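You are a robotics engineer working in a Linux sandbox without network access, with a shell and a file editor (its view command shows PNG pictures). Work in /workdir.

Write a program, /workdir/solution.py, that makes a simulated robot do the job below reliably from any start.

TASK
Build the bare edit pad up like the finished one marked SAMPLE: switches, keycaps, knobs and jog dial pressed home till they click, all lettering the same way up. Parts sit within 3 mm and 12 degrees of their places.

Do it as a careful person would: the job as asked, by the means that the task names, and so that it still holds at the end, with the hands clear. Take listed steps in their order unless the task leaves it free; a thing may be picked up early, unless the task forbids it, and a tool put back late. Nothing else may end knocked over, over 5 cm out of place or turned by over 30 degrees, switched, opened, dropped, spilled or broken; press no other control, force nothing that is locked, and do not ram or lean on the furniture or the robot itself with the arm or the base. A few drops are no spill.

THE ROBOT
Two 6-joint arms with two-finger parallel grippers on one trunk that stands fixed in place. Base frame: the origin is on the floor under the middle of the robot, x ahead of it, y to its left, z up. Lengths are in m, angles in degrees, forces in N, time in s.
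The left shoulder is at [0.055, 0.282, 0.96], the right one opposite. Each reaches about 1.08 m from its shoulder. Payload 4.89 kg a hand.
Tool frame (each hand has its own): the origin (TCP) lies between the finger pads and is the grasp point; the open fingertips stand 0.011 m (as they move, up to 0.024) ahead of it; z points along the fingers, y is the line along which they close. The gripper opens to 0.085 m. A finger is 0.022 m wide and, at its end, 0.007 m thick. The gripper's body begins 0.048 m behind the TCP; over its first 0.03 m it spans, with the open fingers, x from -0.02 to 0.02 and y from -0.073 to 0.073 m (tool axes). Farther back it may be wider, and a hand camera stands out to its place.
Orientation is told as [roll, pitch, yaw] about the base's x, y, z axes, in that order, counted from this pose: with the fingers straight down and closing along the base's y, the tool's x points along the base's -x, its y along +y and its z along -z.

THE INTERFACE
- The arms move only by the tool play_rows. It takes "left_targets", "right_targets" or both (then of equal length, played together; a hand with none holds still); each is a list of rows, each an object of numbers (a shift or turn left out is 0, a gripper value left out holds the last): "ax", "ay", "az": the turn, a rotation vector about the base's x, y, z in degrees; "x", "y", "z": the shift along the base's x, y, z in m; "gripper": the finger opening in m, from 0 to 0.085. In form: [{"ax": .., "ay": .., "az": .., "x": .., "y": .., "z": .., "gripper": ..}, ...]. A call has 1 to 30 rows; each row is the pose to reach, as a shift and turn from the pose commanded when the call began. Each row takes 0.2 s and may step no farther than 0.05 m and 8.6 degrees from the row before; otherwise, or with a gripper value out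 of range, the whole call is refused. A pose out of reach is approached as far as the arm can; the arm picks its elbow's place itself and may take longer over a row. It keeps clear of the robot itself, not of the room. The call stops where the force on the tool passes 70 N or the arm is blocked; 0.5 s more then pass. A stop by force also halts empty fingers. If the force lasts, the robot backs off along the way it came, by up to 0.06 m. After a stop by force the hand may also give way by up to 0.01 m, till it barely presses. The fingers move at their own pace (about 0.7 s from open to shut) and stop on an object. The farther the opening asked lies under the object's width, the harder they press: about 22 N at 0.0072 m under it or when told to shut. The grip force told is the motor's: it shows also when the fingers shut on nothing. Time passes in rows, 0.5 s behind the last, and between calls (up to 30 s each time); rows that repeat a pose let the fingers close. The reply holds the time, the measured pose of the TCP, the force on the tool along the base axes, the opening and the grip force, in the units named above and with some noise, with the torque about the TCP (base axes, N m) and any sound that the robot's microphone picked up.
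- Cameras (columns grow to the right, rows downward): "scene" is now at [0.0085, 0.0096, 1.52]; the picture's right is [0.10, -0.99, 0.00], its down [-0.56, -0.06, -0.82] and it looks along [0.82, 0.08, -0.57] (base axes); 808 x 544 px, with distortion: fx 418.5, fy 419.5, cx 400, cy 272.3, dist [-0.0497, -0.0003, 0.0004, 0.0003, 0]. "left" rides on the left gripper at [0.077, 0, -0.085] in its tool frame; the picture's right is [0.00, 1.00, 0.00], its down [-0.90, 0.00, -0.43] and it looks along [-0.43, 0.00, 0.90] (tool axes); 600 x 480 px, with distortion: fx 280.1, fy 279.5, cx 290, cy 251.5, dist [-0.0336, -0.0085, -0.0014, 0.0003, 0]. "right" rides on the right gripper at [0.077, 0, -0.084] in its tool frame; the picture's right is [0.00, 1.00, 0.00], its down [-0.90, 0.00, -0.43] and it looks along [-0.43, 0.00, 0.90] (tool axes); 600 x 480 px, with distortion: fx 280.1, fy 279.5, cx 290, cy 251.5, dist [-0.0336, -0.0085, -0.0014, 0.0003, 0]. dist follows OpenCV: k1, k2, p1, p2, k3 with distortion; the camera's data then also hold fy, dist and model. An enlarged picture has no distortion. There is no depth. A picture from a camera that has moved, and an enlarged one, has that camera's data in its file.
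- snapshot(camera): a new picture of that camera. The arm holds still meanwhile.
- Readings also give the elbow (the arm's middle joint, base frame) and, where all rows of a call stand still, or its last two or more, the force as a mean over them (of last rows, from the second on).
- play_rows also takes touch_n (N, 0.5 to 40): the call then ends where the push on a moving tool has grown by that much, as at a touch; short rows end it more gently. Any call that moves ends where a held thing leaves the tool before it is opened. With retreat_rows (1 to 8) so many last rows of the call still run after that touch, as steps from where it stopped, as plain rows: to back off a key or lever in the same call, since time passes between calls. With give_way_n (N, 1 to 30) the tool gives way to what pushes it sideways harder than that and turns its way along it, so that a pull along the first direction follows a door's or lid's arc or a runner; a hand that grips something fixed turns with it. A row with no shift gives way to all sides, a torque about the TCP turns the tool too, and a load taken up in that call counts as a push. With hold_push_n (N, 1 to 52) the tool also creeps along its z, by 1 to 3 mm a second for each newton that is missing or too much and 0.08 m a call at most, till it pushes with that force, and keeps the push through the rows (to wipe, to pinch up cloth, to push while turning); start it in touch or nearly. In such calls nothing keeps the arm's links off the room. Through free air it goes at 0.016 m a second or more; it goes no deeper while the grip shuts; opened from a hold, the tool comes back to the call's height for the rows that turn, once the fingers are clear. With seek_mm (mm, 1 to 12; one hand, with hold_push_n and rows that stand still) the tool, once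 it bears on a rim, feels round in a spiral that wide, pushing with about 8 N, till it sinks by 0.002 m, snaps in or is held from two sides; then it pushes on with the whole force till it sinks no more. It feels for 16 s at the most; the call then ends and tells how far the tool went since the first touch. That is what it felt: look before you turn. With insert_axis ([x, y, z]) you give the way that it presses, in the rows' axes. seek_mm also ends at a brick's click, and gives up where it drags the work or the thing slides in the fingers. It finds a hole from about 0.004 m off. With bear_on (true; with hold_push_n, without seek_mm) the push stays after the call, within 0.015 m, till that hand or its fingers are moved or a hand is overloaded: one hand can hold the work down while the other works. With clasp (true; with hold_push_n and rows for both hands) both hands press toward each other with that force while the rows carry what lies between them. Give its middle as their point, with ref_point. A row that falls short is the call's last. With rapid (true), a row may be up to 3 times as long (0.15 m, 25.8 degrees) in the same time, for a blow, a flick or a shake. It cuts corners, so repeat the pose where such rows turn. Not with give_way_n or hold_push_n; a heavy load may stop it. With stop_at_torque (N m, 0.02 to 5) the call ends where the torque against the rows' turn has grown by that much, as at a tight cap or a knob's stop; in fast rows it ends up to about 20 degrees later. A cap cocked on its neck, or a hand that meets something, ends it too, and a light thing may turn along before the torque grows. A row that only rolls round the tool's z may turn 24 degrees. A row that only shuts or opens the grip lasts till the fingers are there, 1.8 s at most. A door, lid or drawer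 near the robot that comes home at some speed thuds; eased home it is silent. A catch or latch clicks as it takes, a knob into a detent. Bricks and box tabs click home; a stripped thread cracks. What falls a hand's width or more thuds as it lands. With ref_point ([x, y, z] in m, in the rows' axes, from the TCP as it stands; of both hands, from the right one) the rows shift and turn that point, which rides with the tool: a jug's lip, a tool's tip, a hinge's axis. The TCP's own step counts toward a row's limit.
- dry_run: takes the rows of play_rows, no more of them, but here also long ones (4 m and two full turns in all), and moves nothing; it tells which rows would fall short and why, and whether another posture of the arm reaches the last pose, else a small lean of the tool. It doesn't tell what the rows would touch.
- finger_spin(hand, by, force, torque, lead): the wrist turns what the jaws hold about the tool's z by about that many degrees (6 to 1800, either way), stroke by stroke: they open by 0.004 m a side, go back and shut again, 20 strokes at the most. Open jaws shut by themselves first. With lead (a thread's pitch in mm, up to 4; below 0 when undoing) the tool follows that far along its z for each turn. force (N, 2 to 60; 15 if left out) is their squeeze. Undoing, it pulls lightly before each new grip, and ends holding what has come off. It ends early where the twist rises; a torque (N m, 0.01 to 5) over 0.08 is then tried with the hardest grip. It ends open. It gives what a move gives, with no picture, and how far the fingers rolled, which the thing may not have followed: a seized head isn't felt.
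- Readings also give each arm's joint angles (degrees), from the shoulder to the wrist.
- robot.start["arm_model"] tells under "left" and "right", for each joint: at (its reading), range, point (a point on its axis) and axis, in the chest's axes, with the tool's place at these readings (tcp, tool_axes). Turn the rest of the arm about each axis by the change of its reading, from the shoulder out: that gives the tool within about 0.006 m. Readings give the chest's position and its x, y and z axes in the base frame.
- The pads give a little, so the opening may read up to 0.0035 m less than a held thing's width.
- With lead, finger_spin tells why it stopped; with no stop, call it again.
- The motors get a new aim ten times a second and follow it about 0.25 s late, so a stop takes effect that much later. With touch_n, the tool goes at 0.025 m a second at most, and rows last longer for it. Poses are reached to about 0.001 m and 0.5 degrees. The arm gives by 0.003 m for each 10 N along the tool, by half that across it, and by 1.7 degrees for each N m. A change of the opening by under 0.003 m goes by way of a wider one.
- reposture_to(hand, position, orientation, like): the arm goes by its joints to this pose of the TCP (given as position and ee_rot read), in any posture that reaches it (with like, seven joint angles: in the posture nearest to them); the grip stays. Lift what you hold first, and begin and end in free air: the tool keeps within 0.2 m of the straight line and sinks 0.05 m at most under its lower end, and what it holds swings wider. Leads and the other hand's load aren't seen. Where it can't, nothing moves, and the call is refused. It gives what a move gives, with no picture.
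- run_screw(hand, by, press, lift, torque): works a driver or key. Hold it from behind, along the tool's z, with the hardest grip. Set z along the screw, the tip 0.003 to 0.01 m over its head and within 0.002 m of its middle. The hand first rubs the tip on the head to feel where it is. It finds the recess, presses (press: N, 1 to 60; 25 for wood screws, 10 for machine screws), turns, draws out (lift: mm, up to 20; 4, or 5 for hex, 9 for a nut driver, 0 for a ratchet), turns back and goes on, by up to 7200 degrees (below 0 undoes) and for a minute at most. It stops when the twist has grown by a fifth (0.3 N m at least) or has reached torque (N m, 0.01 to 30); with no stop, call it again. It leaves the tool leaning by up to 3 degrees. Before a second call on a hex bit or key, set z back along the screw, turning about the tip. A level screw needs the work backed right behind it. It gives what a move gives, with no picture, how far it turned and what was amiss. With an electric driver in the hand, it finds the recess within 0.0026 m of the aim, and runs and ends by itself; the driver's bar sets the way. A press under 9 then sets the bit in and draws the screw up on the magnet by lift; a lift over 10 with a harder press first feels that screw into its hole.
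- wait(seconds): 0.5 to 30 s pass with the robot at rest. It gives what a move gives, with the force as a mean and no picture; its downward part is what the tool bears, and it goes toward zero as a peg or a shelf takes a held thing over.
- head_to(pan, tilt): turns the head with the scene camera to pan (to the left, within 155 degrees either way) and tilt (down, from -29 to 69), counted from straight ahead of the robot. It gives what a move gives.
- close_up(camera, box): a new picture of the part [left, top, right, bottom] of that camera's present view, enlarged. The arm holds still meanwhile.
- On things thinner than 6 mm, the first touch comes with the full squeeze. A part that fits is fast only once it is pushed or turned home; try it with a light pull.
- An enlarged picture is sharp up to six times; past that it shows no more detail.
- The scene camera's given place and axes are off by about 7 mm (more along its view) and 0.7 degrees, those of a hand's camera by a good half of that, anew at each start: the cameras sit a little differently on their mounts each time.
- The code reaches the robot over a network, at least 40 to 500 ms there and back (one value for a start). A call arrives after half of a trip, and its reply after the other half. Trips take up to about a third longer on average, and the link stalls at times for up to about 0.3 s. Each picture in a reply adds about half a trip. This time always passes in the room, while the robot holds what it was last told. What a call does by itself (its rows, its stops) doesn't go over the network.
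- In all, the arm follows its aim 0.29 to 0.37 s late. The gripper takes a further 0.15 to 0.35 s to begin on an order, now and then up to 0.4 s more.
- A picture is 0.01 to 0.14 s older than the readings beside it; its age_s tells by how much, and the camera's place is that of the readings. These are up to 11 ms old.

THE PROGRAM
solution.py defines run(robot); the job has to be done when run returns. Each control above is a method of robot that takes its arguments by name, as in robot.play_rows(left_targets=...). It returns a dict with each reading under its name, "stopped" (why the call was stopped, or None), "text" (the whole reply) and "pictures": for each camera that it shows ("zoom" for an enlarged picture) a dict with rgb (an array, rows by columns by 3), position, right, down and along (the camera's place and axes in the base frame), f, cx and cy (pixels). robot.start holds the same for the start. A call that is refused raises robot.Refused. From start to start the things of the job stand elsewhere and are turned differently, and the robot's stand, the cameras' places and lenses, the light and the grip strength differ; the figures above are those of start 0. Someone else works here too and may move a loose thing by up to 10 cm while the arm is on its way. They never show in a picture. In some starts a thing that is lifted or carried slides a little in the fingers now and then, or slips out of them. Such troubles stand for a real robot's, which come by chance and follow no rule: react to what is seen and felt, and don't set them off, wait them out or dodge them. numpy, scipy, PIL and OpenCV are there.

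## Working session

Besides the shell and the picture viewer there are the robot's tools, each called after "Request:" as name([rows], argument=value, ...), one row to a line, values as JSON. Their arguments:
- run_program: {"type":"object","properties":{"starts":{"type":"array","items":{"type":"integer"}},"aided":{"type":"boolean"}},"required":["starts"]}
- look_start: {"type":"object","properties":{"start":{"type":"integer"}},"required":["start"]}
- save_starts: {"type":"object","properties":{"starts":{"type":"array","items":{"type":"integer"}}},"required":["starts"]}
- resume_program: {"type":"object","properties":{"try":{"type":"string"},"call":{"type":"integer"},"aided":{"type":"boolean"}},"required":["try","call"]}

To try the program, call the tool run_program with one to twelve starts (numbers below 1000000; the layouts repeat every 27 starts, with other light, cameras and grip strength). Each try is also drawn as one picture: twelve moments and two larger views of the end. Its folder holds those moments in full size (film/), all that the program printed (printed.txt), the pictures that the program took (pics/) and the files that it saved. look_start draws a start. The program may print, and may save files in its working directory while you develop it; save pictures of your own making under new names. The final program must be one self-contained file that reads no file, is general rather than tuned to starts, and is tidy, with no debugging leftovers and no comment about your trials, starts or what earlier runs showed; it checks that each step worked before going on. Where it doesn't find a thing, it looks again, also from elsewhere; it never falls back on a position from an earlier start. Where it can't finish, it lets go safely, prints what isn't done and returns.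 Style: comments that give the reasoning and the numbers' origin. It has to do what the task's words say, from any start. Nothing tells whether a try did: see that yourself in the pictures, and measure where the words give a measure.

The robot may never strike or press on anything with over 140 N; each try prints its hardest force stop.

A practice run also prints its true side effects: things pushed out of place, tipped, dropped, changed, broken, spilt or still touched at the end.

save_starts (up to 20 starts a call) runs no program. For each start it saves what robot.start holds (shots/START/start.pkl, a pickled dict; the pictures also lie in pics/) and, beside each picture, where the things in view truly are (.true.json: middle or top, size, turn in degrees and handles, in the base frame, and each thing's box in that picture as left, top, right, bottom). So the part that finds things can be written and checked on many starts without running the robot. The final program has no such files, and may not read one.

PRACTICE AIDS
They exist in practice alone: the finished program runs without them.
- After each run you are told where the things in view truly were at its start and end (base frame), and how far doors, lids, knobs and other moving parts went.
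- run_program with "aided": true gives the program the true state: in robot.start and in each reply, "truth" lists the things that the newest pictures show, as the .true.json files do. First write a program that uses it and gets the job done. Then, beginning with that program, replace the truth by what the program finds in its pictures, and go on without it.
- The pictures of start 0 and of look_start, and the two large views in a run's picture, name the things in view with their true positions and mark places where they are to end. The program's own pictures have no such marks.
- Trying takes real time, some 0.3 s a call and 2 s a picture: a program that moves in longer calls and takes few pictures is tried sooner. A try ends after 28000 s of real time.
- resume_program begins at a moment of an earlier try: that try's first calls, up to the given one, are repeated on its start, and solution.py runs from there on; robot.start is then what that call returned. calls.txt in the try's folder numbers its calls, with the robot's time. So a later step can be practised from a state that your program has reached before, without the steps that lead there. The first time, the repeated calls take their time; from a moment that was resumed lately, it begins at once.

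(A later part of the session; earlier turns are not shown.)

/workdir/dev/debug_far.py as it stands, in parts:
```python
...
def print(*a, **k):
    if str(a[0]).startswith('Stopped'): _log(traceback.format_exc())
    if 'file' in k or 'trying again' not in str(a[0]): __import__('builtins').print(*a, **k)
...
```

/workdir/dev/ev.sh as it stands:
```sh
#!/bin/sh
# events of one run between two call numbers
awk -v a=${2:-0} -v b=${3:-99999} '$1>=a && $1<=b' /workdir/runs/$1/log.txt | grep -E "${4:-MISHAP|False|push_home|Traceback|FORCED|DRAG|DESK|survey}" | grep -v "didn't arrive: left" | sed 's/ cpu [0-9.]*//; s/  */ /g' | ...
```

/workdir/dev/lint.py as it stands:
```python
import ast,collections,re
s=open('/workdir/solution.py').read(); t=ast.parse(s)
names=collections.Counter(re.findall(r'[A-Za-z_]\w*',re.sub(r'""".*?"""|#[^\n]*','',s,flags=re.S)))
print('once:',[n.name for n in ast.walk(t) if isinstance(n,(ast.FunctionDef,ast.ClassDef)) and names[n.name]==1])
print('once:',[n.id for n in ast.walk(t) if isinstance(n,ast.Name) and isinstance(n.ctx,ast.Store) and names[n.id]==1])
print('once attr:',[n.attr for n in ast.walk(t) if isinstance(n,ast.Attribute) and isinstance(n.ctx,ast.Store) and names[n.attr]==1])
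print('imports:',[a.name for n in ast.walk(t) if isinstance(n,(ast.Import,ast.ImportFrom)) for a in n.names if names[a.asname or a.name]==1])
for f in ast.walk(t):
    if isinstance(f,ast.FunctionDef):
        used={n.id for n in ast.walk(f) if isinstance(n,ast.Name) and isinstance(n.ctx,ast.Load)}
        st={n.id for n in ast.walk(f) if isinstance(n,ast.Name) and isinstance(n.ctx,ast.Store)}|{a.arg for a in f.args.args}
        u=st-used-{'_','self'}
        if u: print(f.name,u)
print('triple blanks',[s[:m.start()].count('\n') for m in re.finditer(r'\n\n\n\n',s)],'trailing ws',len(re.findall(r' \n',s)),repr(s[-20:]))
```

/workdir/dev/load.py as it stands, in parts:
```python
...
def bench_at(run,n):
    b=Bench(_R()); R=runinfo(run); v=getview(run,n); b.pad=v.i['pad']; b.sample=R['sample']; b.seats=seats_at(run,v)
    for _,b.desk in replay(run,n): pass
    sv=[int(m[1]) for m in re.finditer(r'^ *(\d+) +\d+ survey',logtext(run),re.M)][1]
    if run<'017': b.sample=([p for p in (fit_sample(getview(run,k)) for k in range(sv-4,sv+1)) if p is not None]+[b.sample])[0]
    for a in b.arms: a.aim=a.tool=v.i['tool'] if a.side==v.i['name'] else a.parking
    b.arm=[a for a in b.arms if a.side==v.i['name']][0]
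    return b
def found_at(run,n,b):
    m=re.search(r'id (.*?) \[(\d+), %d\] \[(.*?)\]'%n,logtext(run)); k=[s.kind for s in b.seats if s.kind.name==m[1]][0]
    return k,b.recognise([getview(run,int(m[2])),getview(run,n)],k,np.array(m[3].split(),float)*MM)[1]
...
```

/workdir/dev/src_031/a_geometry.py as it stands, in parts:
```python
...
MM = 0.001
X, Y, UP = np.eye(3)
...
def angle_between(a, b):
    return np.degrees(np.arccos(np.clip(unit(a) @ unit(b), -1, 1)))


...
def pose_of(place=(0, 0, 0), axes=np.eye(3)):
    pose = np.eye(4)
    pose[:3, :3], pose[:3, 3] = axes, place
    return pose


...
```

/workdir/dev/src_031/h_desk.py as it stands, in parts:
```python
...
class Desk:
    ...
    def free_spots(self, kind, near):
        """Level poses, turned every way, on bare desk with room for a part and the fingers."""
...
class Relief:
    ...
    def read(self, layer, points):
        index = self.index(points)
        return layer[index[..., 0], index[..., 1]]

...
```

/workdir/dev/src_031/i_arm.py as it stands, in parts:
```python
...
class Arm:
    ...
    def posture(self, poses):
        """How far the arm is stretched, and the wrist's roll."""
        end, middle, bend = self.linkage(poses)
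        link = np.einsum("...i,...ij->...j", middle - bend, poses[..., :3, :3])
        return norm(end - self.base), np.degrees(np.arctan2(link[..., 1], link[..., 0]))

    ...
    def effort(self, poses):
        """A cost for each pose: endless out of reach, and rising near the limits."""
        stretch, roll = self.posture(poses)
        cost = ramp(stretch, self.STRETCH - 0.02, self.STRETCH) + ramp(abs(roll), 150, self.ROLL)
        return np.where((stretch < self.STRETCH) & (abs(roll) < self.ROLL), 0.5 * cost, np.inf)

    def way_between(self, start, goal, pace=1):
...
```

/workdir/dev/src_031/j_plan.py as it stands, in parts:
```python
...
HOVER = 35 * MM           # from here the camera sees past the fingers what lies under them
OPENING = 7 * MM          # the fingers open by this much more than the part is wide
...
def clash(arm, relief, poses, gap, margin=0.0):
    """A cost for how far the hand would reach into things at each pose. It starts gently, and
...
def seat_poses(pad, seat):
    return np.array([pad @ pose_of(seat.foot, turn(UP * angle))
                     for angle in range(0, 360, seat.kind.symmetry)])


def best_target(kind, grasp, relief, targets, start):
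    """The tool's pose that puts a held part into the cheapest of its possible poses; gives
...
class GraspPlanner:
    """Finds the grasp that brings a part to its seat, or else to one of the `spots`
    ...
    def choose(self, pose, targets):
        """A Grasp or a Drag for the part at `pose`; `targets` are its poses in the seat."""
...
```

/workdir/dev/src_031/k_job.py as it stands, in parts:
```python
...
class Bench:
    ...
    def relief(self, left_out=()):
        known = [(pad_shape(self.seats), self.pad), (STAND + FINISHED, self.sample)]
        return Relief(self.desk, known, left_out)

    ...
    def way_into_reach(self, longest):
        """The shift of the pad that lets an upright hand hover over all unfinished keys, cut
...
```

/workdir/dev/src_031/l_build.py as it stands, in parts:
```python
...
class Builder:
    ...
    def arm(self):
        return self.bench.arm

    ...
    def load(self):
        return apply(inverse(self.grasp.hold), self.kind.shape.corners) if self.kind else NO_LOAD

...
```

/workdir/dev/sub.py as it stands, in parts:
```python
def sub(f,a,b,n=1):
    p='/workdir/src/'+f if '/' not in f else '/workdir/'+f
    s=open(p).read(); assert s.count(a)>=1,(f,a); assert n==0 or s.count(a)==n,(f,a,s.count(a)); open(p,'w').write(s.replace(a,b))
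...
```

```bash
cd /workdir && cat dev/load.py dev/build.sh dev/sub.py; cat dev/treach3.py | head -50; ls runs | tail -8; ls runs/031_start131 | head; ls shots | head -30; dev/ev.sh 031_start131 0 2000 'pad .* moved \[ *-?[0-9]{2}|MISHAP|hook|reach' 200
```

```text
import glob,pickle,time,sys,os
for _f in sorted(glob.glob('/workdir/src/*.py')): exec(compile(open(_f).read(),_f,'exec'))
np.set_printoptions(suppress=True,precision=2,linewidth=200,legacy='1.25')
def draw(v,shape,pose,k=1.0,crop=None):
    im=cv2.resize(v.rgb,None,fx=k,fy=k,interpolation=cv2.INTER_CUBIC)
    if pose is not None:
        for u in edge_pixels(v,shape,pose)[1]: cv2.circle(im,tuple(((u+.5)*k-.5).round().clip(-9999,9999).astype(int)),1,(0,255,0),-1)
    if crop: im=cv2.getRectSubPix(im,crop,tuple(map(float,(v.project(apply(pose,shape.middle))*k).round())))
    return im
def sheet(ims,cols,name='a'):
    h=max(i.shape[0] for i in ims); w=max(i.shape[1] for i in ims); W=np.zeros((h*-(-len(ims)//cols),w*cols,3),np.uint8)
    for k,i in enumerate(ims): W[k//cols*h:k//cols*h+i.shape[0],k%cols*w:k%cols*w+i.shape[1]]=i
    cv2.imwrite(f'/workdir/pics/{name}.png',W[...,::-1])
def old_views(f):
    CAL=pickle.load(open('dev/cal.pkl','rb')); L=pickle.load(open(f,'rb')); pad=CAL[f,'pad']@pose_of(-X*.5*MM); V={}
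    for side,tag in (('scene','sz'),('left','wide'),('right','wide')):
        vs=[View(l['pic'],CAL.get((f,side),np.eye(4))) for l in L if l['tag']==tag and l['side']==side]
        if side=='scene':
            p=find_sockets(vs[1])[0]; a=apply(p,SOCKETS.mean(0))-vs[1].eye; b=apply(pad,SOCKETS.mean(0))-vs[1].eye
            for v in vs: v.pose[:3,:3]=turn(np.degrees(np.cross(unit(a),unit(b))))@v.pose[:3,:3]
        else:
            for v in vs: v.unhidden[295:,:200]=0; v.unhidden[295:,385:]=0; v.unhidden[430:]=0
        w=wood_shade(vs[side=='scene'],pad)
        for v in vs: v.wood=w
        V[side]=vs
    return V,pad,L
import re,functools
@functools.lru_cache(None)
def runinfo(run):
    d=pickle.load(open(glob.glob(f'/workdir/runs/{run}')[0]+'/views.pkl','rb')); d['by']={v['n']:v for v in d['views']}
    for v,f in zip(d['views'],sorted(glob.glob(f'/workdir/runs/{run}/pics/*.png'),key=lambda f:int(f.split('/')[-1].split('_')[0]))[3:]): v['file']=f
    return d
def getview(run,n):
    i=runinfo(run)['by'][n]; f=i['file']; P=i['pose']
    pic=dict(rgb=cv2.imread(f)[...,::-1],position=P[:3,3],right=P[:3,0],down=P[:3,1],along=P[:3,2],f=i['focal'][0],fy=i['focal'][1],cx=i['centre'][0],cy=i['centre'][1],dist=i['dist'])
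    v=View(pic,np.eye(4),i['wood'],[] if i['tool'] is None else [apply(i['tool'],c) for c in hand_screens(i['gap'])]); v.i=i; v.n=n; return v
def kind_of(run,name):
    return {'switch':SWITCH,'knob':KNOB,'jog dial':DIAL}.get(name) or keycap(name.split()[0],dict(runinfo(run)['letters'])[name])
def cases(pattern):
    for f in sorted(glob.glob(f'/workdir/runs/{pattern}/log.txt')):
        run=f.split('/')[-2]
        for m in re.finditer(r'locate (.*?) \[(\d+), (\d+)\] ([-\d.]+) \[(.*?)\]',open(f).read()):
            yield run,m[1],(int(m[2]),int(m[3])),float(m[4]),np.array(m[5].split(),float)*MM
def crop(v,p,w=.045,size=200,label=''):
    k=size/(w*v.scale_at(p)); u=v.project(p)
    im=cv2.warpAffine(v.rgb,np.array([[k,0,size/2-k*u[0]],[0,k,size/2-k*u[1]]]),(size,size),flags=cv2.INTER_AREA)
    cv2.putText(im,label,(2,12),0,.42,(0,255,255),1,cv2.LINE_AA); return im
def seats_at(run,v):
    seats=seats_for([kind_of(run,k) for k,_ in runinfo(run)['letters']])
    for s,d in zip(seats,v.i['done']): s.done=d
    return seats
def logtext(run): return open(glob.glob(f'/workdir/runs/{run}/log.txt')[0]).read()
def places(pattern):
    for f in sorted(glob.glob(f'/workdir/runs/{pattern}/log.txt')):
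        run=f.split('/')[-2]
        for m in re.finditer(r'PLACE (.*?) \[(\d+), (\d+)\] \[(.*?)\]',open(f).read()):
            yield run,m[1],(int(m[2]),int(m[3])),np.array(m[4].split(),float)*MM
def all_kinds(run): return [SWITCH]+[kind_of(run,k) for k,_ in runinfo(run)['letters']]+[KNOB,DIAL]
def pmap(f,items):
    import multiprocessing as mp
    cv2.setNumThreads(0)
    with mp.Pool(2) as p: return p.map(f,list(items),1)

def replay(run,upto):
    """desk map as it was after call `upto`"""
    R=runinfo(run); L=logtext(run); sv=[int(m[1]) for m in re.finditer(r'^ *(\d+) +\d+ survey',L,re.M) if int(m[1])<=upto][-1]
    desk=Desk(R['by'][sv]['pad'],R['sample'])
    for n in range(sv-3,sv+1): desk.add(getview(run,n),R['by'][n]['pad'])
    desk.find_edge(); yield sv,desk
    for i in R['views']:
        if sv<i['n']<=upto and i['name']!='scene' and np.any(i['dist']):
            v=getview(run,i['n'])
            if i['kind']: v.hide(apply(i['tool']@inverse(i['hold']),kind_of(run,i['kind']).shape.corners))
            desk.add(v,i['pad']); yield i['n'],desk
def deskpic(desk,label='',k=2):
    im=cv2.applyColorMap(np.uint8(np.sqrt(desk.limits/.15)*255),cv2.COLORMAP_TURBO)[::-1,::-1,::-1].copy(); im[(desk.inland<0)[::-1,::-1]]//=2
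    im=cv2.resize(im,None,fx=k,fy=k,interpolation=cv2.INTER_NEAREST); cv2.putText(im,label,(2,14),0,.5,(255,255,255),1); return im
class _R:
    start=pickle.load(open('/workdir/shots/0/start.pkl','rb'))
def bench_at(run,n):
    b=Bench(_R()); R=runinfo(run); v=getview(run,n); b.pad=v.i['pad']; b.sample=R['sample']; b.seats=seats_at(run,v)
    for _,b.desk in replay(run,n): pass
    sv=[int(m[1]) for m in re.finditer(r'^ *(\d+) +\d+ survey',logtext(run),re.M)][1]
    if run<'017': b.sample=([p for p in (fit_sample(getview(run,k)) for k in range(sv-4,sv+1)) if p is not None]+[b.sample])[0]
    for a in b.arms: a.aim=a.tool=v.i['tool'] if a.side==v.i['name'] else a.parking
    b.arm=[a for a in b.arms if a.side==v.i['name']][0]
    return b
def found_at(run,n,b):
    m=re.search(r'id (.*?) \[(\d+), %d\] \[(.*?)\]'%n,logtext(run)); k=[s.kind for s in b.seats if s.kind.name==m[1]][0]
    return k,b.recognise([getview(run,int(m[2])),getview(run,n)],k,np.array(m[3].split(),float)*MM)[1]
def reliefpic(rel,at,tool=None,gap=0,half=100,k=2,label=''):
    im=cv2.applyColorMap(np.uint8(np.sqrt(rel.heights.clip(0,.15)/.15)*255),cv2.COLORMAP_TURBO)[...,::-1]; c=rel.index(at)
    im=np.pad(im,((half,half),(half,half),(0,0)))[c[0]:c[0]+2*half,c[1]:c[1]+2*half]; im=cv2.resize(im,None,fx=k,fy=k,interpolation=cv2.INTER_NEAREST)
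    if tool is not None:
        for pts,w in zip(hand_points(gap),(0,10)):
            p=apply(tool,pts)
            for q,d in zip((rel.index(p)-c+half)*k,rel.depths(p,w)): cv2.circle(im,(int(q[1]),int(q[0])),1+(w>0),(255,0,255) if d>0 else (255,255,255),-1)
    im=im[::-1,::-1].copy(); cv2.putText(im,label,(2,14),0,.5,(255,255,255),1); return im
def _p(pose): return 'None' if pose is None else '%s yaw %.1f tilt %.1f' % ((pose[:3, 3] / MM).round(1), heading(pose[:3, 0]), tilt_of(pose))
#!/bin/sh
cd /workdir; cat $(LC_ALL=C ls src/*.py) "$@" > solution.py; python -c "import solution" && wc -l solution.py
def sub(f,a,b,n=1):
    p='/workdir/src/'+f if '/' not in f else '/workdir/'+f
    s=open(p).read(); assert s.count(a)>=1,(f,a); assert n==0 or s.count(a)==n,(f,a,s.count(a)); open(p,'w').write(s.replace(a,b))
def between(f,a,b,new):
    p='/workdir/src/'+f if '/' not in f else '/workdir/'+f
    s=open(p).read(); i=s.index(a); j=s.index(b,i+1) if b else len(s); open(p,'w').write(s[:i]+new+s[j:])
exec(open('/workdir/dev/load.py').read())
for run in ('022_start122','022_start127','022_start131','023_start134','023_start138'):
    R=runinfo(run); n=[v['n'] for v in R['views'] if v['name']!='scene' and v['done'] and sum(v['done'])>=1][0]
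    b=bench_at(run,n); t=time.time(); w=b.way_into_reach(.042); print(run,w/MM,time.time()-t)
    for a in b.arms: a.base=a.base-X*.033
    print('   ',b.way_into_reach(.042)/MM)
029_start134
030_start122
030_start123
030_start127
030_start134
030_start145
031_start131
031_start145
calls.txt
film
film.png
log.txt
pics
printed.txt
solution.py
views.pkl
0
1
10
11
12
13
14
15
16
17
18
19
2
20
21
22
23
24
25
26
3
4
5
6
7
8
9
 122 202 pad 122 True 0.81 moved [32. -1.3 0. ] -3.03
 174 283 pad 174 True 0.64 moved [-29. 7. 0.] -3.07
 228 368 MISHAP the arm didn't arrive: stopped in row 11 (left hand): the held thing left the tool; the commanded pose is now the measured one
 269 442 MISHAP it has slipped
 543 885 MISHAP the arm didn't arrive: stopped in row 9 (left hand): the held thing left the tool; the commanded pose is now the measured one
 683 1115 MISHAP the hand can't get there
 712 1166 MISHAP the hand can't get there
 744 1215 MISHAP the hand can't get there
 773 1261 MISHAP the hand can't get there
 804 1313 MISHAP the hand can't get there
1018 1650 MISHAP the arm didn't arrive: stopped in row 9 (left hand): the held thing left the tool; the commanded pose is now the measured one
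```

```bash
cd /workdir && cat dev/debug.py; cat dev/debug_far.py | tail -60
```

```text
# ==== DEVELOPMENT HOOKS ====
import pickle, time, traceback
np.set_printoptions(suppress=True, precision=1, linewidth=250, legacy='1.25')
class _D: n = 0; clock = 0; views = []; bench = None; truth = None; f = None
def _log(*a):
    if _D.f is None: _D.f = open('log.txt', 'a')
    print('%4d %5.0f' % (_D.n, _D.clock), *a, file=_D.f, flush=True)
class _Proxy:
    def __init__(s, r): s.r = r; s.start = r.start; s.Refused = r.Refused
    def __getattr__(s, name):
        def call(**kw):
            _D.n += 1
            reply = getattr(s.r, name)(**kw)
            _D.clock = reply.get('clock', _D.clock); _D.reply = reply
            if name == 'snapshot' and 'truth' in reply and kw['camera'] != 'scene':
                t = reply['truth']; t = t if isinstance(t, list) else t['things']; _D.truth = _D.truth or set()
                for x in t:
                    if any(w in x['name'] for w in ('key switch', 'keycap', 'small pad', 'jog')):
                        key = (x['name'], *np.round(np.array(x['centre']) / .003))
                        if key not in _D.truth: _D.truth.add(key); _log('      truth', x['name'], np.array(x['centre']) / MM, x.get('yaw'), x.get('tilt'))
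            heard = [l for l in reply['text'].splitlines() if 'heard' in l]
            if (reply['stopped'] and 'seek_mm' not in kw) or heard: _log('   !', name, (reply['stopped'] or '')[:70], heard)
            return reply
        return call
def _p(pose): return 'None' if pose is None else '%s yaw %.1f tilt %.1f' % (pose[:3, 3] / MM, heading(pose[:3, 0]), tilt_of(pose))
def _hook(owner, name, after):
    old = getattr(owner, name) if owner else globals()[name]
    def new(*a, **k):
        t = time.process_time(); r = old(*a, **k); _D.dt = time.process_time() - t
        after(r, *a, **k); return r
    setattr(owner, name, new) if owner else globals().__setitem__(name, new)
def _view(v, cam, picture):
    v.n = _D.n; arm = getattr(cam, 'arm', None); B = getattr(_D, 'builder', None)
    _D.views.append(dict(n=_D.n, name=cam.name, pose=v.pose.copy(), wood=v.wood, focal=v.focal, centre=v.centre, dist=v.dist, tool=arm and arm.tool, gap=arm and arm.gap,
        hold=B and B.grasp and B.grasp.hold, kind=B and B.kind and B.kind.name, pad=_D.bench and _D.bench.pad, done=_D.bench and [s.done for s in _D.bench.seats]))
_hook(Camera, 'view_of', _view); _hook(HandCamera, 'view_of', _view)
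_hook(Bench, '__init__', lambda r, s, *a: setattr(_D, 'bench', s))
_hook(Builder, '__init__', lambda r, s, *a: setattr(_D, 'builder', s))
_hook(None, 'solve_mount', lambda r, s, *a: _log('mount', len(s), r[0][:3, 3] / MM, turn_of(r[0][:3, :3]), _p(r[1]), 'miss %.2f' % (r[2] / MM)))
_hook(Bench, 'read_sample', lambda r, s: _log('sample', _p(s.sample), [x.kind.name[:3] for x in s.seats[8:16]]))
_hook(Bench, 'survey', lambda r, s: _log('survey'))
_old_identify = identify
def identify(views, wanted, kinds, place, *a):
    t = time.process_time(); r = _old_identify(views, wanted, kinds, place, *a); k = r[1]
    if k is None: _log('  id', wanted.name, [v.n for v in views], place / MM, '-> none q 0.00'); return r
    _log('  id', wanted.name, [v.n for v in views], place / MM, '->', k.name, 'q %.2f' % r[0], _p(r[2]), 'cpu %.1f' % (time.process_time() - t),
         *(['%.2f' % np.mean([lettering_match(v, k, spun(r[2], a)) for v in views]) for a in range(0, 360, 90)] if k.lettering is not None else []))
    return r
_hook(Bench, 'examine', lambda r, s, kind, place: r[1] is None and _log('  nothing', kind.name, place / MM))
def _grasp(g, s, pose, *a):
    t = pose @ g.hold; w = s.kind.width; d = isinstance(g, Drag)
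    _log('  grasp', s.kind.name, g.arm.side, 'DRAG %s' % (g.way / MM) if d else 'cost %.1f ' % g.cost + ('seat' if g.lying is None else 'DESK tilt %.0f' % tilt_of(g.lying)), 'slant %.0f' % angle_between(t[:3, 2], -UP), 'lean %.0f' % angle_between(g.hold[:3, 2], -UP), 'tip', apply(g.hold, UP * fingertip(w)) / MM, 'stretch %.3f roll %.0f' % g.arm.posture(t), 'clash %.1f' % clash(g.arm, s.relief, t, 0 if d else w + OPENING), 'cpu %.1f' % _D.dt)
_hook(GraspPlanner, 'choose', _grasp)
_old_settle = Arm.settle
def _settle(s, goal, *a, **k):
    e0 = (s.tool - goal)[:3, 3] / MM; n = _D.n; r = _old_settle(s, goal, *a, **k)
    _log('    settle', e0, '->', (s.tool - goal)[:3, 3] / MM, _D.n - n, 'rot', turn_of(s.tool[:3, :3] @ goal[:3, :3].T)); _D.goal = goal; return r
Arm.settle = _settle
_hook(Builder, 'pick', lambda r, s, kind, *a: _log('  picked', kind.name, 'gap %.1f' % (s.arm.gap / MM)))
_hook(Builder, 'press', lambda r, s: _log('  press', s.kind.name, r, 'end', (s.arm.tool - shifted(_D.goal, -UP * (s.kind.stroke + 3 * MM)))[:3, 3] / MM, (_D.reply['stopped'] or '')[28:75]))
_hook(Builder, 'push_home', lambda r, s, seat: _log('  push_home', seat.kind.name, r))
_hook(None, 'judged', lambda r, v, *a, **k: setattr(_D, 'j', (r, v[0].n)))
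_hook(Builder, 'is_home', lambda r, s, seat, **k: _log('  home', seat.kind.name, r, _D.j[1], 'q %.2f' % _D.j[0][0], _p(inverse(s.bench.pad @ pose_of(seat.foot)) @ _D.j[0][2])))
_old_follow = Bench.follow_pad
def _follow(s, view, *a, **k):
    old = s.pad; t = time.process_time(); r = _old_follow(s, view, *a, **k)
    _log('    pad', view.n, r, '%.2f' % agreement(view, pad_shape(s.seats), s.pad), 'moved', (s.pad - old)[:3, 3] / MM, '%.2f' % wrap(heading(s.pad[:3, 0]) - heading(old[:3, 0])), 'cpu %.1f' % (time.process_time() - t)); return r
Bench.follow_pad = _follow
_old_hold = Builder.check_hold
def _held(s, view):
    old = s.grasp.hold
    try: _old_hold(s, view)
    finally: _log('    held', s.kind.name, view.n, *['%.2f' % agreement(view, s.kind.shape, s.arm.tool @ inverse(h)) for h in (old, s.grasp.hold)], (inverse(s.grasp.hold) - inverse(old))[:3, 3] / MM, 'gap %.1f' % (s.arm.gap / MM))
Builder.check_hold = _held
_hook(Builder, 'set_down', lambda r, s, *a: _log('  set down', r / MM))
_hook(Builder, 'fill', lambda r, s, seat, *a: _log('SEAT', s.bench.seats.index(seat), seat.kind.name, seat.done))
_hook(Mishap, '__init__', lambda r, s, *a: _log('MISHAP', *a))
_old_play = Arm.play
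def _play(s, poses, gap=None, **o):
    B = getattr(_D, 'builder', None)
    if 'truth' in s.robot.start and B and B.kind and len(poses) > 3 and not o and gap is None and norm((poses[0] - poses[-1])[:3, 3]) > .02:
        if not hasattr(_D, 'rng'): _D.rng = np.random.default_rng(int(1e4 * sum(s.robot.start['left_position']))); _D.drops = 0
        if _D.rng.random() < DROP_RATE.get(B.kind.name, DROP_RATE['cap']) and _D.drops < 6:
            _D.drops += 1; k = int(_D.rng.integers(0, len(poses) + 2))
            if k: _old_play(s, poses[:k])
            _old_play(s, (poses + poses[-1:] * 6)[k:k + 4], B.kind.width + .008); r = _old_play(s, [s.aim] * 2, 0)
            _log('FORCED DROP', B.kind.name, B.held[:3, 3] / MM); return {**r, 'stopped': 'left the tool'}
    return _old_play(s, poses, gap, **o)
Arm.play = _play
DROP_RATE = {'switch': .14, 'cap': .14, 'knob': .3, 'jog dial': .4}
def print(*a, **k):
    if str(a[0]).startswith('Stopped'): _log(traceback.format_exc())
    if 'file' in k or 'trying again' not in str(a[0]): __import__('builtins').print(*a, **k)
_run = run
def run(robot):
    t = time.time()
    try: _run(_Proxy(robot))
    except Exception: _log(traceback.format_exc()); print(traceback.format_exc()[-600:])
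    b = _D.bench
    _log('END pad', _p(b.pad), 'real %.0f cpu %.0f' % (time.time() - t, time.process_time()))
    pickle.dump(dict(views=_D.views, letters=[(s.kind.name, s.kind.lettering) for s in b.seats[8:16]], sample=b.sample, desk=b.desk and b.desk.height), open('views.pkl', 'wb'))
    _log('  grasp', s.kind.name, g.arm.side, 'DRAG %s' % (g.way / MM) if d else 'cost %.1f ' % g.cost + ('seat' if g.lying is None else 'DESK tilt %.0f' % tilt_of(g.lying)), 'slant %.0f' % angle_between(t[:3, 2], -UP), 'lean %.0f' % angle_between(g.hold[:3, 2], -UP), 'tip', apply(g.hold, UP * fingertip(w)) / MM, 'stretch %.3f roll %.0f' % g.arm.posture(t), 'clash %.1f' % clash(g.arm, s.relief, t, 0 if d else w + OPENING), 'cpu %.1f' % _D.dt)
_hook(GraspPlanner, 'choose', _grasp)
_old_settle = Arm.settle
def _settle(s, goal, *a, **k):
    e0 = (s.tool - goal)[:3, 3] / MM; n = _D.n; r = _old_settle(s, goal, *a, **k)
    _log('    settle', e0, '->', (s.tool - goal)[:3, 3] / MM, _D.n - n, 'rot', turn_of(s.tool[:3, :3] @ goal[:3, :3].T)); _D.goal = goal; return r
Arm.settle = _settle
_hook(Builder, 'pick', lambda r, s, kind, *a: _log('  picked', kind.name, 'gap %.1f' % (s.arm.gap / MM)))
_hook(Builder, 'press', lambda r, s: _log('  press', s.kind.name, r, 'end', (s.arm.tool - shifted(_D.goal, -UP * (s.kind.stroke + 3 * MM)))[:3, 3] / MM, (_D.reply['stopped'] or '')[28:75]))
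_hook(Builder, 'push_home', lambda r, s, seat: _log('  push_home', seat.kind.name, r))
_hook(None, 'judged', lambda r, v, *a, **k: setattr(_D, 'j', (r, v[0].n)))
_hook(Builder, 'is_home', lambda r, s, seat, **k: _log('  home', seat.kind.name, r, _D.j[1], 'q %.2f' % _D.j[0][0], _p(inverse(s.bench.pad @ pose_of(seat.foot)) @ _D.j[0][2])))
_old_follow = Bench.follow_pad
def _follow(s, view, *a, **k):
    old = s.pad; t = time.process_time(); r = _old_follow(s, view, *a, **k)
    _log('    pad', view.n, r, '%.2f' % agreement(view, pad_shape(s.seats), s.pad), 'moved', (s.pad - old)[:3, 3] / MM, '%.2f' % wrap(heading(s.pad[:3, 0]) - heading(old[:3, 0])), 'cpu %.1f' % (time.process_time() - t)); return r
Bench.follow_pad = _follow
_old_hold = Builder.check_hold
def _held(s, view):
    old = s.grasp.hold
    try: _old_hold(s, view)
    finally: _log('    held', s.kind.name, view.n, *['%.2f' % agreement(view, s.kind.shape, s.arm.tool @ inverse(h)) for h in (old, s.grasp.hold)], (inverse(s.grasp.hold) - inverse(old))[:3, 3] / MM, 'gap %.1f' % (s.arm.gap / MM))
Builder.check_hold = _held
_hook(Builder, 'set_down', lambda r, s, *a: _log('  set down', r / MM))
_hook(Builder, 'fill', lambda r, s, seat, *a: _log('SEAT', s.bench.seats.index(seat), seat.kind.name, seat.done))
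_hook(Mishap, '__init__', lambda r, s, *a: _log('MISHAP', *a))
_old_play = Arm.play
def _play(s, poses, gap=None, **o):
    B = getattr(_D, 'builder', None)
    if 'truth' in s.robot.start and B and B.kind and len(poses) > 3 and not o and gap is None and norm((poses[0] - poses[-1])[:3, 3]) > .02:
        if not hasattr(_D, 'rng'): _D.rng = np.random.default_rng(int(1e4 * sum(s.robot.start['left_position']))); _D.drops = 0
        if _D.rng.random() < DROP_RATE.get(B.kind.name, DROP_RATE['cap']) and _D.drops < 6:
            _D.drops += 1; k = int(_D.rng.integers(0, len(poses) + 2))
            if k: _old_play(s, poses[:k])
            _old_play(s, (poses + poses[-1:] * 6)[k:k + 4], B.kind.width + .008); r = _old_play(s, [s.aim] * 2, 0)
            _log('FORCED DROP', B.kind.name, B.held[:3, 3] / MM); return {**r, 'stopped': 'left the tool'}
    return _old_play(s, poses, gap, **o)
Arm.play = _play
DROP_RATE = {'switch': .14, 'cap': .14, 'knob': .3, 'jog dial': .4}
def print(*a, **k):
    if str(a[0]).startswith('Stopped'): _log(traceback.format_exc())
    if 'file' in k or 'trying again' not in str(a[0]): __import__('builtins').print(*a, **k)
_run = run
def run(robot):
    t = time.time()
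    try: _run(_Proxy(robot))
    except Exception: _log(traceback.format_exc()); print(traceback.format_exc()[-600:])
    b = _D.bench
    _log('END pad', _p(b.pad), 'real %.0f cpu %.0f' % (time.time() - t, time.process_time()))
    pickle.dump(dict(views=_D.views, letters=[(s.kind.name, s.kind.lettering) for s in b.seats[8:16]], sample=b.sample, desk=b.desk and b.desk.height), open('views.pkl', 'wb'))
DROP_RATE = {'cap': 0}
_old_way = Bench.way_into_reach
def _way(s, l):
    r = _old_way(s, l)
    if 'truth' in s.robot.start and not hasattr(_D, 'pushed') and sum(x.done for x in s.seats) >= (9 if s.pad[1, 3] > .12 else 1):
        _D.pushed = True; r = np.array([.033, -.015 if s.pad[1, 3] > .12 else 0, 0]); _D.builder.leeway += norm(r); _log('PUSHING AWAY')
    if norm(r) > .016: _log('  way', r / MM, 'leeway %.0f' % (l / MM), _p(s.pad))
    return r
Bench.way_into_reach = _way
_hook(Arm, 'move', lambda r, s, g, gap=None, touch_n=0: touch_n == 30 and _log('  DRAGGED', (s.tool - g)[:3, 3] / MM, r[s.side + '_force'], r['stopped']))
```

```bash
cd /workdir && export OMP_NUM_THREADS=1 && cat > dev/tedge.py <<'E'
exec(open('/workdir/dev/load.py').read())
run='031_start131'
for n in (674,704):
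    b=bench_at(run,n); k,pose=found_at(run,n,b); seat=[s for s in b.seats if s.kind is k][0]
    spots=b.desk.free_spots(k,b.pad[:3,3]-0.1*X)
    P=GraspPlanner(b.arms,b.relief([(k.shape,pose)]),k,spots,[])
    T=seat_poses(b.pad,seat); g=P.choose(pose,T)
    t=T@g.hold
    print(n,g.arm.side,g.cost,angle_between(g.hold[:3,2],-UP),'stretch',g.arm.posture(t)[0]/MM,g.arm.posture(pose_of(UP*(HOVER+5*MM))@t)[0]/MM,'roll',g.arm.posture(t)[1],clash(g.arm,b.relief(),t,k.width+OPENING), b.way_into_reach(.04)/MM)
E
python dev/tedge.py
```

```text
674 left 4.832501776350531 5.9999999999999645 stretch [801.09] [807.94] roll [-88.2] [0.] [-6.58  2.39  0.  ]
704 left 4.832501776350531 5.9999999999999645 stretch [801.09] [807.94] roll [-88.2] [0.] [-15.04   5.46   0.  ]
```

```bash
cd /workdir && export OMP_NUM_THREADS=1 && python - <<'E'
exec(open('dev/sub.py').read())
sub('i_arm.py','''        """A cost for each pose: endless out of reach, and rising near the limits."""
''','''        """A cost for each pose: rising near the limits, and endless out of reach. About half of
        the reserve can be had at a high cost, so that a plan at the limit bears a small change."""
''')
sub('i_arm.py','''        return np.where((stretch < self.STRETCH) & (abs(roll) < self.ROLL), 0.5 * cost, np.inf)
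''','''        beyond = np.maximum((stretch - self.STRETCH) / (4 * MM), (abs(roll) - self.ROLL) / 3)
        return np.select([beyond < 0, beyond < 1], [0.5 * cost, 50.0], np.inf)
''')
E
cat >> dev/tedge.py <<'E'
    for m in (-1,-.3,.3,1):
        g2=replace(g,hold=g.hold@pose_of(np.array([m,0,m])*MM)); print('   ',m,best_target(k,g2,b.relief(),T,pose@g.hold)[0])
E
python dev/tedge.py; dev/build.sh; python dev/lint.py; awk 'length>100' src/*.py; grep -n "effort(" src/*.py; cat dev/mock.py | head -60
```

```text
674 left 4.832501776350531 5.9999999999999645 stretch [801.09] [807.94] roll [-88.2] [0.] [-6.58  2.39  0.  ]
    -1 50.83243124684775
    -0.3 50.82783323420548
    0.3 1.3196478807430185
    1 1.3086451337135379
704 left 4.832501776350531 5.9999999999999645 stretch [801.09] [807.94] roll [-88.2] [0.] [-15.04   5.46   0.  ]
    -1 50.764483688506694
    -0.3 50.759771750248
    0.3 1.2514900261377981
    1 1.2403763298229145
2319 solution.py
once: ['run', '__add__']
once: []
once attr: []
imports: []
triple blanks [] trailing ws 0 ' pad is built up.")\n'
src/i_arm.py:151:    def effort(self, poses):
src/j_plan.py:35:    cost = arm.effort(poses) + arm.effort(pose_of(UP * (HOVER + 5 * MM)) @ poses)
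src/j_plan.py:238:                    cost += (arm.effort(poses) + clash(arm, self.relief, poses, 0)).max()
src/j_plan.py:249:    costs = (arm.effort(poses) + arm.effort(pose_of(UP * HOVER) @ poses) + (leans / easy_lean) ** 2
src/j_plan.py:268:    costs = arm.effort(poses) + clash(arm, relief, poses, 0.06, margin=20 * MM) + 3 * (farther - 1)
"""Kinematic stand-in for the robot, to catch logic errors offline."""
import sys,os,pickle,json,glob,time
os.chdir('/workdir'); exec(compile(open('solution.py').read(),'solution.py','exec'))
RGB=dict(red=(175,25,22),orange=(215,100,18),yellow=(190,145,20),green=(50,115,50),blue=(45,80,140),purple=(110,55,125),white=(215,190,160),black=(28,26,25),grey=(125,115,105),pad=(72,72,72),wood=(178,132,78),tray=(85,52,35))
def faces_of(h):
    H=ConvexHull(h); out=[]
    for e in np.unique(H.equations.round(5),axis=0):
        p=h[abs(h@e[:3]+e[3])<2e-5]; c=p.mean(0); a=unit(p[0]-c); b=np.cross(e[:3],a)
        out.append((e[:3],p[np.argsort(np.arctan2((p-c)@b,(p-c)@a))]))
    return out
class Thing:
    def __init__(s,name,shape,cols,pose,kind=None,word=None):
        s.name,s.shape,s.pose,s.kind,s.word=name,shape,pose,kind,word; s.bodies=[(faces_of(h),RGB[c],h.mean(0)) for h,c in zip(shape.hulls,cols)]; s.on=None; s.cols=cols
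CAPS=list(zip('blue orange purple white red green black yellow'.split(),'UNDO MARK SOLO SAVE REC PLAY STOP LOOP'.split()))
def part(i,pose):
    if i<8: return Thing('switch',SWITCH.shape,['black','white','red'],pose,SWITCH)
    if i<16: k=keycap(CAPS[i-8][0]); return Thing(k.name,k.shape,[CAPS[i-8][0]],pose,k,CAPS[i-8][1])
    return Thing('knob',KNOB.shape,['black'],pose,KNOB) if i<18 else Thing('dial',DIAL.shape,['grey'],pose,DIAL)
SEATS=seats_for([keycap(c) for c,_ in CAPS])
class Mock:
    class Refused(Exception): pass
    def __init__(s,seed,trouble):
        s.rng=r=np.random.default_rng(seed); s.trouble=trouble; st=pickle.load(open('shots/0/start.pkl','rb')); s.start=st; s.clock=0
        s.tool={k:pose_of(st[k+'_position'],DOWNWARD) for k in('left','right')}; s.gap=dict(left=.085,right=.085); s.held={}
        s.lens={k:View(st['pictures'][k]) for k in('left','right','scene')}; s.mount={k:inverse(s.tool[k])@s.lens[k].given for k in s.tool}
        s.err={k:pose_of(r.normal(0,.003,3),turn(r.normal(0,.3,3))) for k in s.lens}; s.headpose=s.lens['scene'].given
        P=np.array([r.uniform(.795,.895),r.uniform(0,.2),.78]); s.edge=P[0]-.16
        s.pad=Thing('pad',BARE,['pad']+['grey']*6,pose_of(P+UP*PAD_HEIGHT,turn(UP*(-90 if seed%5 else r.uniform(-180,180)))))
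        S=pose_of(P+[r.uniform(-.04,.07),r.uniform(-.29,-.225),.069],turn(UP*(-90+r.uniform(-8,8)))@turn(X*62))
        box=lambda c,hx,hy,h,at:Thing(c,body('grey',[(hy,0),(hy,h)],longer=hx-hy),[c],pose_of(P+at))
        s.things=[s.pad,Thing('sample',CASE,['pad'],S),box('tray',36,75,12,[-.05,.2,0]),box('yellow',40,60,35,[.21,.2,0]),box('pad',90,75,50,[.25,.38,0]),box('black',90,90,60,[.08,-.58,0])]
        fixed=list(s.things); s.things+=[part(i,S@pose_of(x.foot)) for i,x in enumerate(SEATS)]; s.parts=[]
        for i in range(19):
            t=part(i,np.eye(4))
            while True:
                p=P+[r.uniform(-.14,.12),r.uniform(-.44,.05) if 8<=i<16 else r.uniform(-.1,.42),0]
                if all(norm(p-o.pose[:3,3])>.016+(t.kind.width+o.kind.width)/2 for o in s.parts) and not (p[1]<P[1]-.1 and p[0]>S[0,3]-.06) and not any((top_of(o.shape,o.pose,p+grid(.02+t.kind.width/2,.005))>0).any() for o in fixed): break
            t.pose=shifted(t.shape.resting(turn(UP*r.uniform(0,360))@turn(Y*(r.choice(t.kind.tipped) if r.random()<trouble else 0))),p); s.parts.append(t)
        s.things+=s.parts; s.kin={k:Arm(s,k) for k in s.tool}
    def reply(s,stopped=None,text='',**k):
        d=dict(stopped=stopped,text=text,clock=s.clock,**k)
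        for a in s.tool: d.update({a+'_position':s.tool[a][:3,3].copy(),a+'_ee_rot':Rotation.from_matrix(s.tool[a][:3,:3]@DOWNWARD).as_euler('xyz',degrees=True),a+'_finger_gap':s.gap[a],a+'_force':[0,0,0]})
        return d
    def wait(s,seconds): s.clock+=seconds; return s.reply()
    def head_to(s,pan,tilt): s.headpose=pose_of([.0085,.0096,1.52],turn(UP*pan)@turn(Y*tilt)@np.array([[0,0,1],[-1,0,0],[0,-1,0.]])); return s.reply()
    def snapshot(s,camera): return dict(stopped=None,text='',pictures={camera:s.render(camera,[0,0,*s.lens[camera].size])})
    def close_up(s,camera,box): return dict(stopped=None,text='',pictures=dict(zoom=s.render(camera,box)))
    def render(s,cam,box):
        L=s.lens[cam]; k=L.size[0]/(box[2]-box[0]); G=s.headpose if cam=='scene' else s.tool[cam]@s.mount[cam]
        im=np.full(L.rgb.shape,25,np.uint8); pic=dict(rgb=im[:8,:8],position=G[:3,3],right=G[:3,0],down=G[:3,1],along=G[:3,2],f=L.focal[0]*k,cx=(L.centre[0]-box[0])*k,cy=(L.centre[1]-box[1])*k)
        v=View(pic,s.err[cam]); im=cv2.resize(im,None,fx=3,fy=3)
        def poly(p,c):
            if ((p-v.eye)@v.pose[:3,2]).min()>.01: cv2.fillConvexPoly(im,((v.project(p)*3+1)*16).round().astype(np.int32),tuple(map(float,c)),cv2.LINE_8,4)
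        sq=np.array([[-1,-1,0],[1,-1,0],[1,1,0],[-1,1,0.]])
        for c in lattice(s.edge+.05+np.arange(6)*.1,np.arange(-8,10)*.1,[.78]): poly(c+sq*.0502,RGB['wood'])
        for t in sorted(s.things,key=lambda t:(t.kind is not None,t.word is not None and (t.on is not None or t not in s.parts),-norm(apply(t.pose,t.shape.middle)-v.eye))):
            e=apply(inverse(t.pose),v.eye); order=range(len(t.bodies))
            for j in order if e[2]>.005 else order[::-1]:
                for n,p in t.bodies[j][0]:
                    if n@(e-p[0])>0: poly(apply(t.pose,p),np.array(t.bodies[j][1])*(.75+.28*(t.pose[:3,:3]@n)@[-.3,.3,.9]))
```

```bash
cd /workdir && export OMP_NUM_THREADS=1 && tail -25 dev/mock.py | cut -c1-260; cp -r src dev/src_032; grep -n -i -E "debug|truth|pickle|open\(|start [0-9]|trial|earlier run" solution.py; sed -n 1,45p solution.py
```

```text
                    if norm((tip-top)[:2])<.012 and pts[:,2].min()<top[2]: s.tool[a]=shifted(T,UP*(top[2]-pts[:,2].min())); return s.reply('touch')
            if a in s.held:
                t,G=s.held[a]; t.pose=T@G
                if kw.get('touch_n',0)>=10:
                    for x in SEATS:
                        q=inverse(s.pad.pose)@t.pose
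                        if x.kind.name==t.kind.name and norm((q[:3,3]-x.foot)[:2])<.001 and q[2,3]<x.foot[2]:
                            q[:3,3]=x.foot; t.on=q; t.pose=s.pad.pose@q; s.tool[a]=t.pose@inverse(G); return s.reply('touch','heard: snap')
                if not kw and t.on is None and t.pose[2,3]>.8 and s.rng.random()<s.trouble/40:
                    del s.held[a]; s.gap[a]=0; s.land(t,s.rng.choice([0,*t.kind.tipped])); _log('MOCK drop',t.name,_p(t.pose)); return s.reply('left the tool')
            if 'gripper' in r:
                g=r['gripper']
                if a in s.held:
                    if g>s.gap[a]:
                        t=s.held.pop(a)[0]; s.gap[a]=g
                        if t.on is None: s.land(t)
                else:
                    for t in s.parts:
                        c=apply(inverse(T)@t.pose,t.shape.middle)
                        if t.on is None and g<t.kind.width<s.gap[a] and abs(c[0])<.013 and abs(c[1])<.004 and 0<c[2]<.028: s.held[a]=(t,inverse(T)@t.pose); g=t.kind.width
                    s.gap[a]=g
        return s.reply(None,text)
if __name__=='__main__':
    seed=int(sys.argv[1]); m=Mock(seed,float(sys.argv[2])); d=f'/tmp/mock{seed}'; os.makedirs(d,exist_ok=True); os.chdir(d); open('log.txt','w')
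    run(m); print('mock',seed,'seated',sum(t.on is not None for t in m.parts),'cap yaws',[round(heading(t.on[:3,0])) for t in m.parts[8:16] if t.on is not None],'clock',round(m.clock))
"""Builds the bare edit pad up like the finished one marked SAMPLE.

1. The head camera finds the bare pad by its sockets, and reads from the sample which
   keycap belongs where and what its lettering looks like.
2. Each hand's camera is calibrated on the sockets, and the desk is mapped: where it is
   bare, and how high anything on it can stand.
3. Switches, keycaps, knobs and dial follow in that order. Each part is sought by its
   colours, and its known shape is fitted to close-ups from two sides. It is gripped so
   that the fingers will clear its neighbours on the pad; one that lies awkwardly is first
   dragged clear, or set down and gripped anew. Over its seat, part and pad are checked in
   one picture. Then it is felt in, pressed till it clicks, and checked by eye or by touch.
4. After a slip, or when something has been moved, it looks again and tries anew; a pad that
   stands too far off is drawn nearer. At the end it looks over all seats and parks the arms.

Lengths are in m, angles in degrees, and poses are 4 x 4 matrices in the base frame.
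"""

import itertools
from contextlib import suppress
from dataclasses import dataclass, replace
from functools import cached_property, lru_cache

import cv2
import numpy as np
from scipy import ndimage
from scipy.optimize import least_squares
from scipy.spatial import ConvexHull
from scipy.spatial.transform import Rotation

# ----------------------------------------------------------------------------
# Geometry
# ----------------------------------------------------------------------------

MM = 0.001
X, Y, UP = np.eye(3)
DOWNWARD = np.diag([-1.0, 1.0, -1.0])  # the tool's axes at roll, pitch, yaw 0


def turn(rotation_vector):
    """The axes, as a matrix, after a turn."""
    return Rotation.from_rotvec(rotation_vector, degrees=True).as_matrix()


def turn_of(axes):
    """The rotation vector that leads to these axes."""
```

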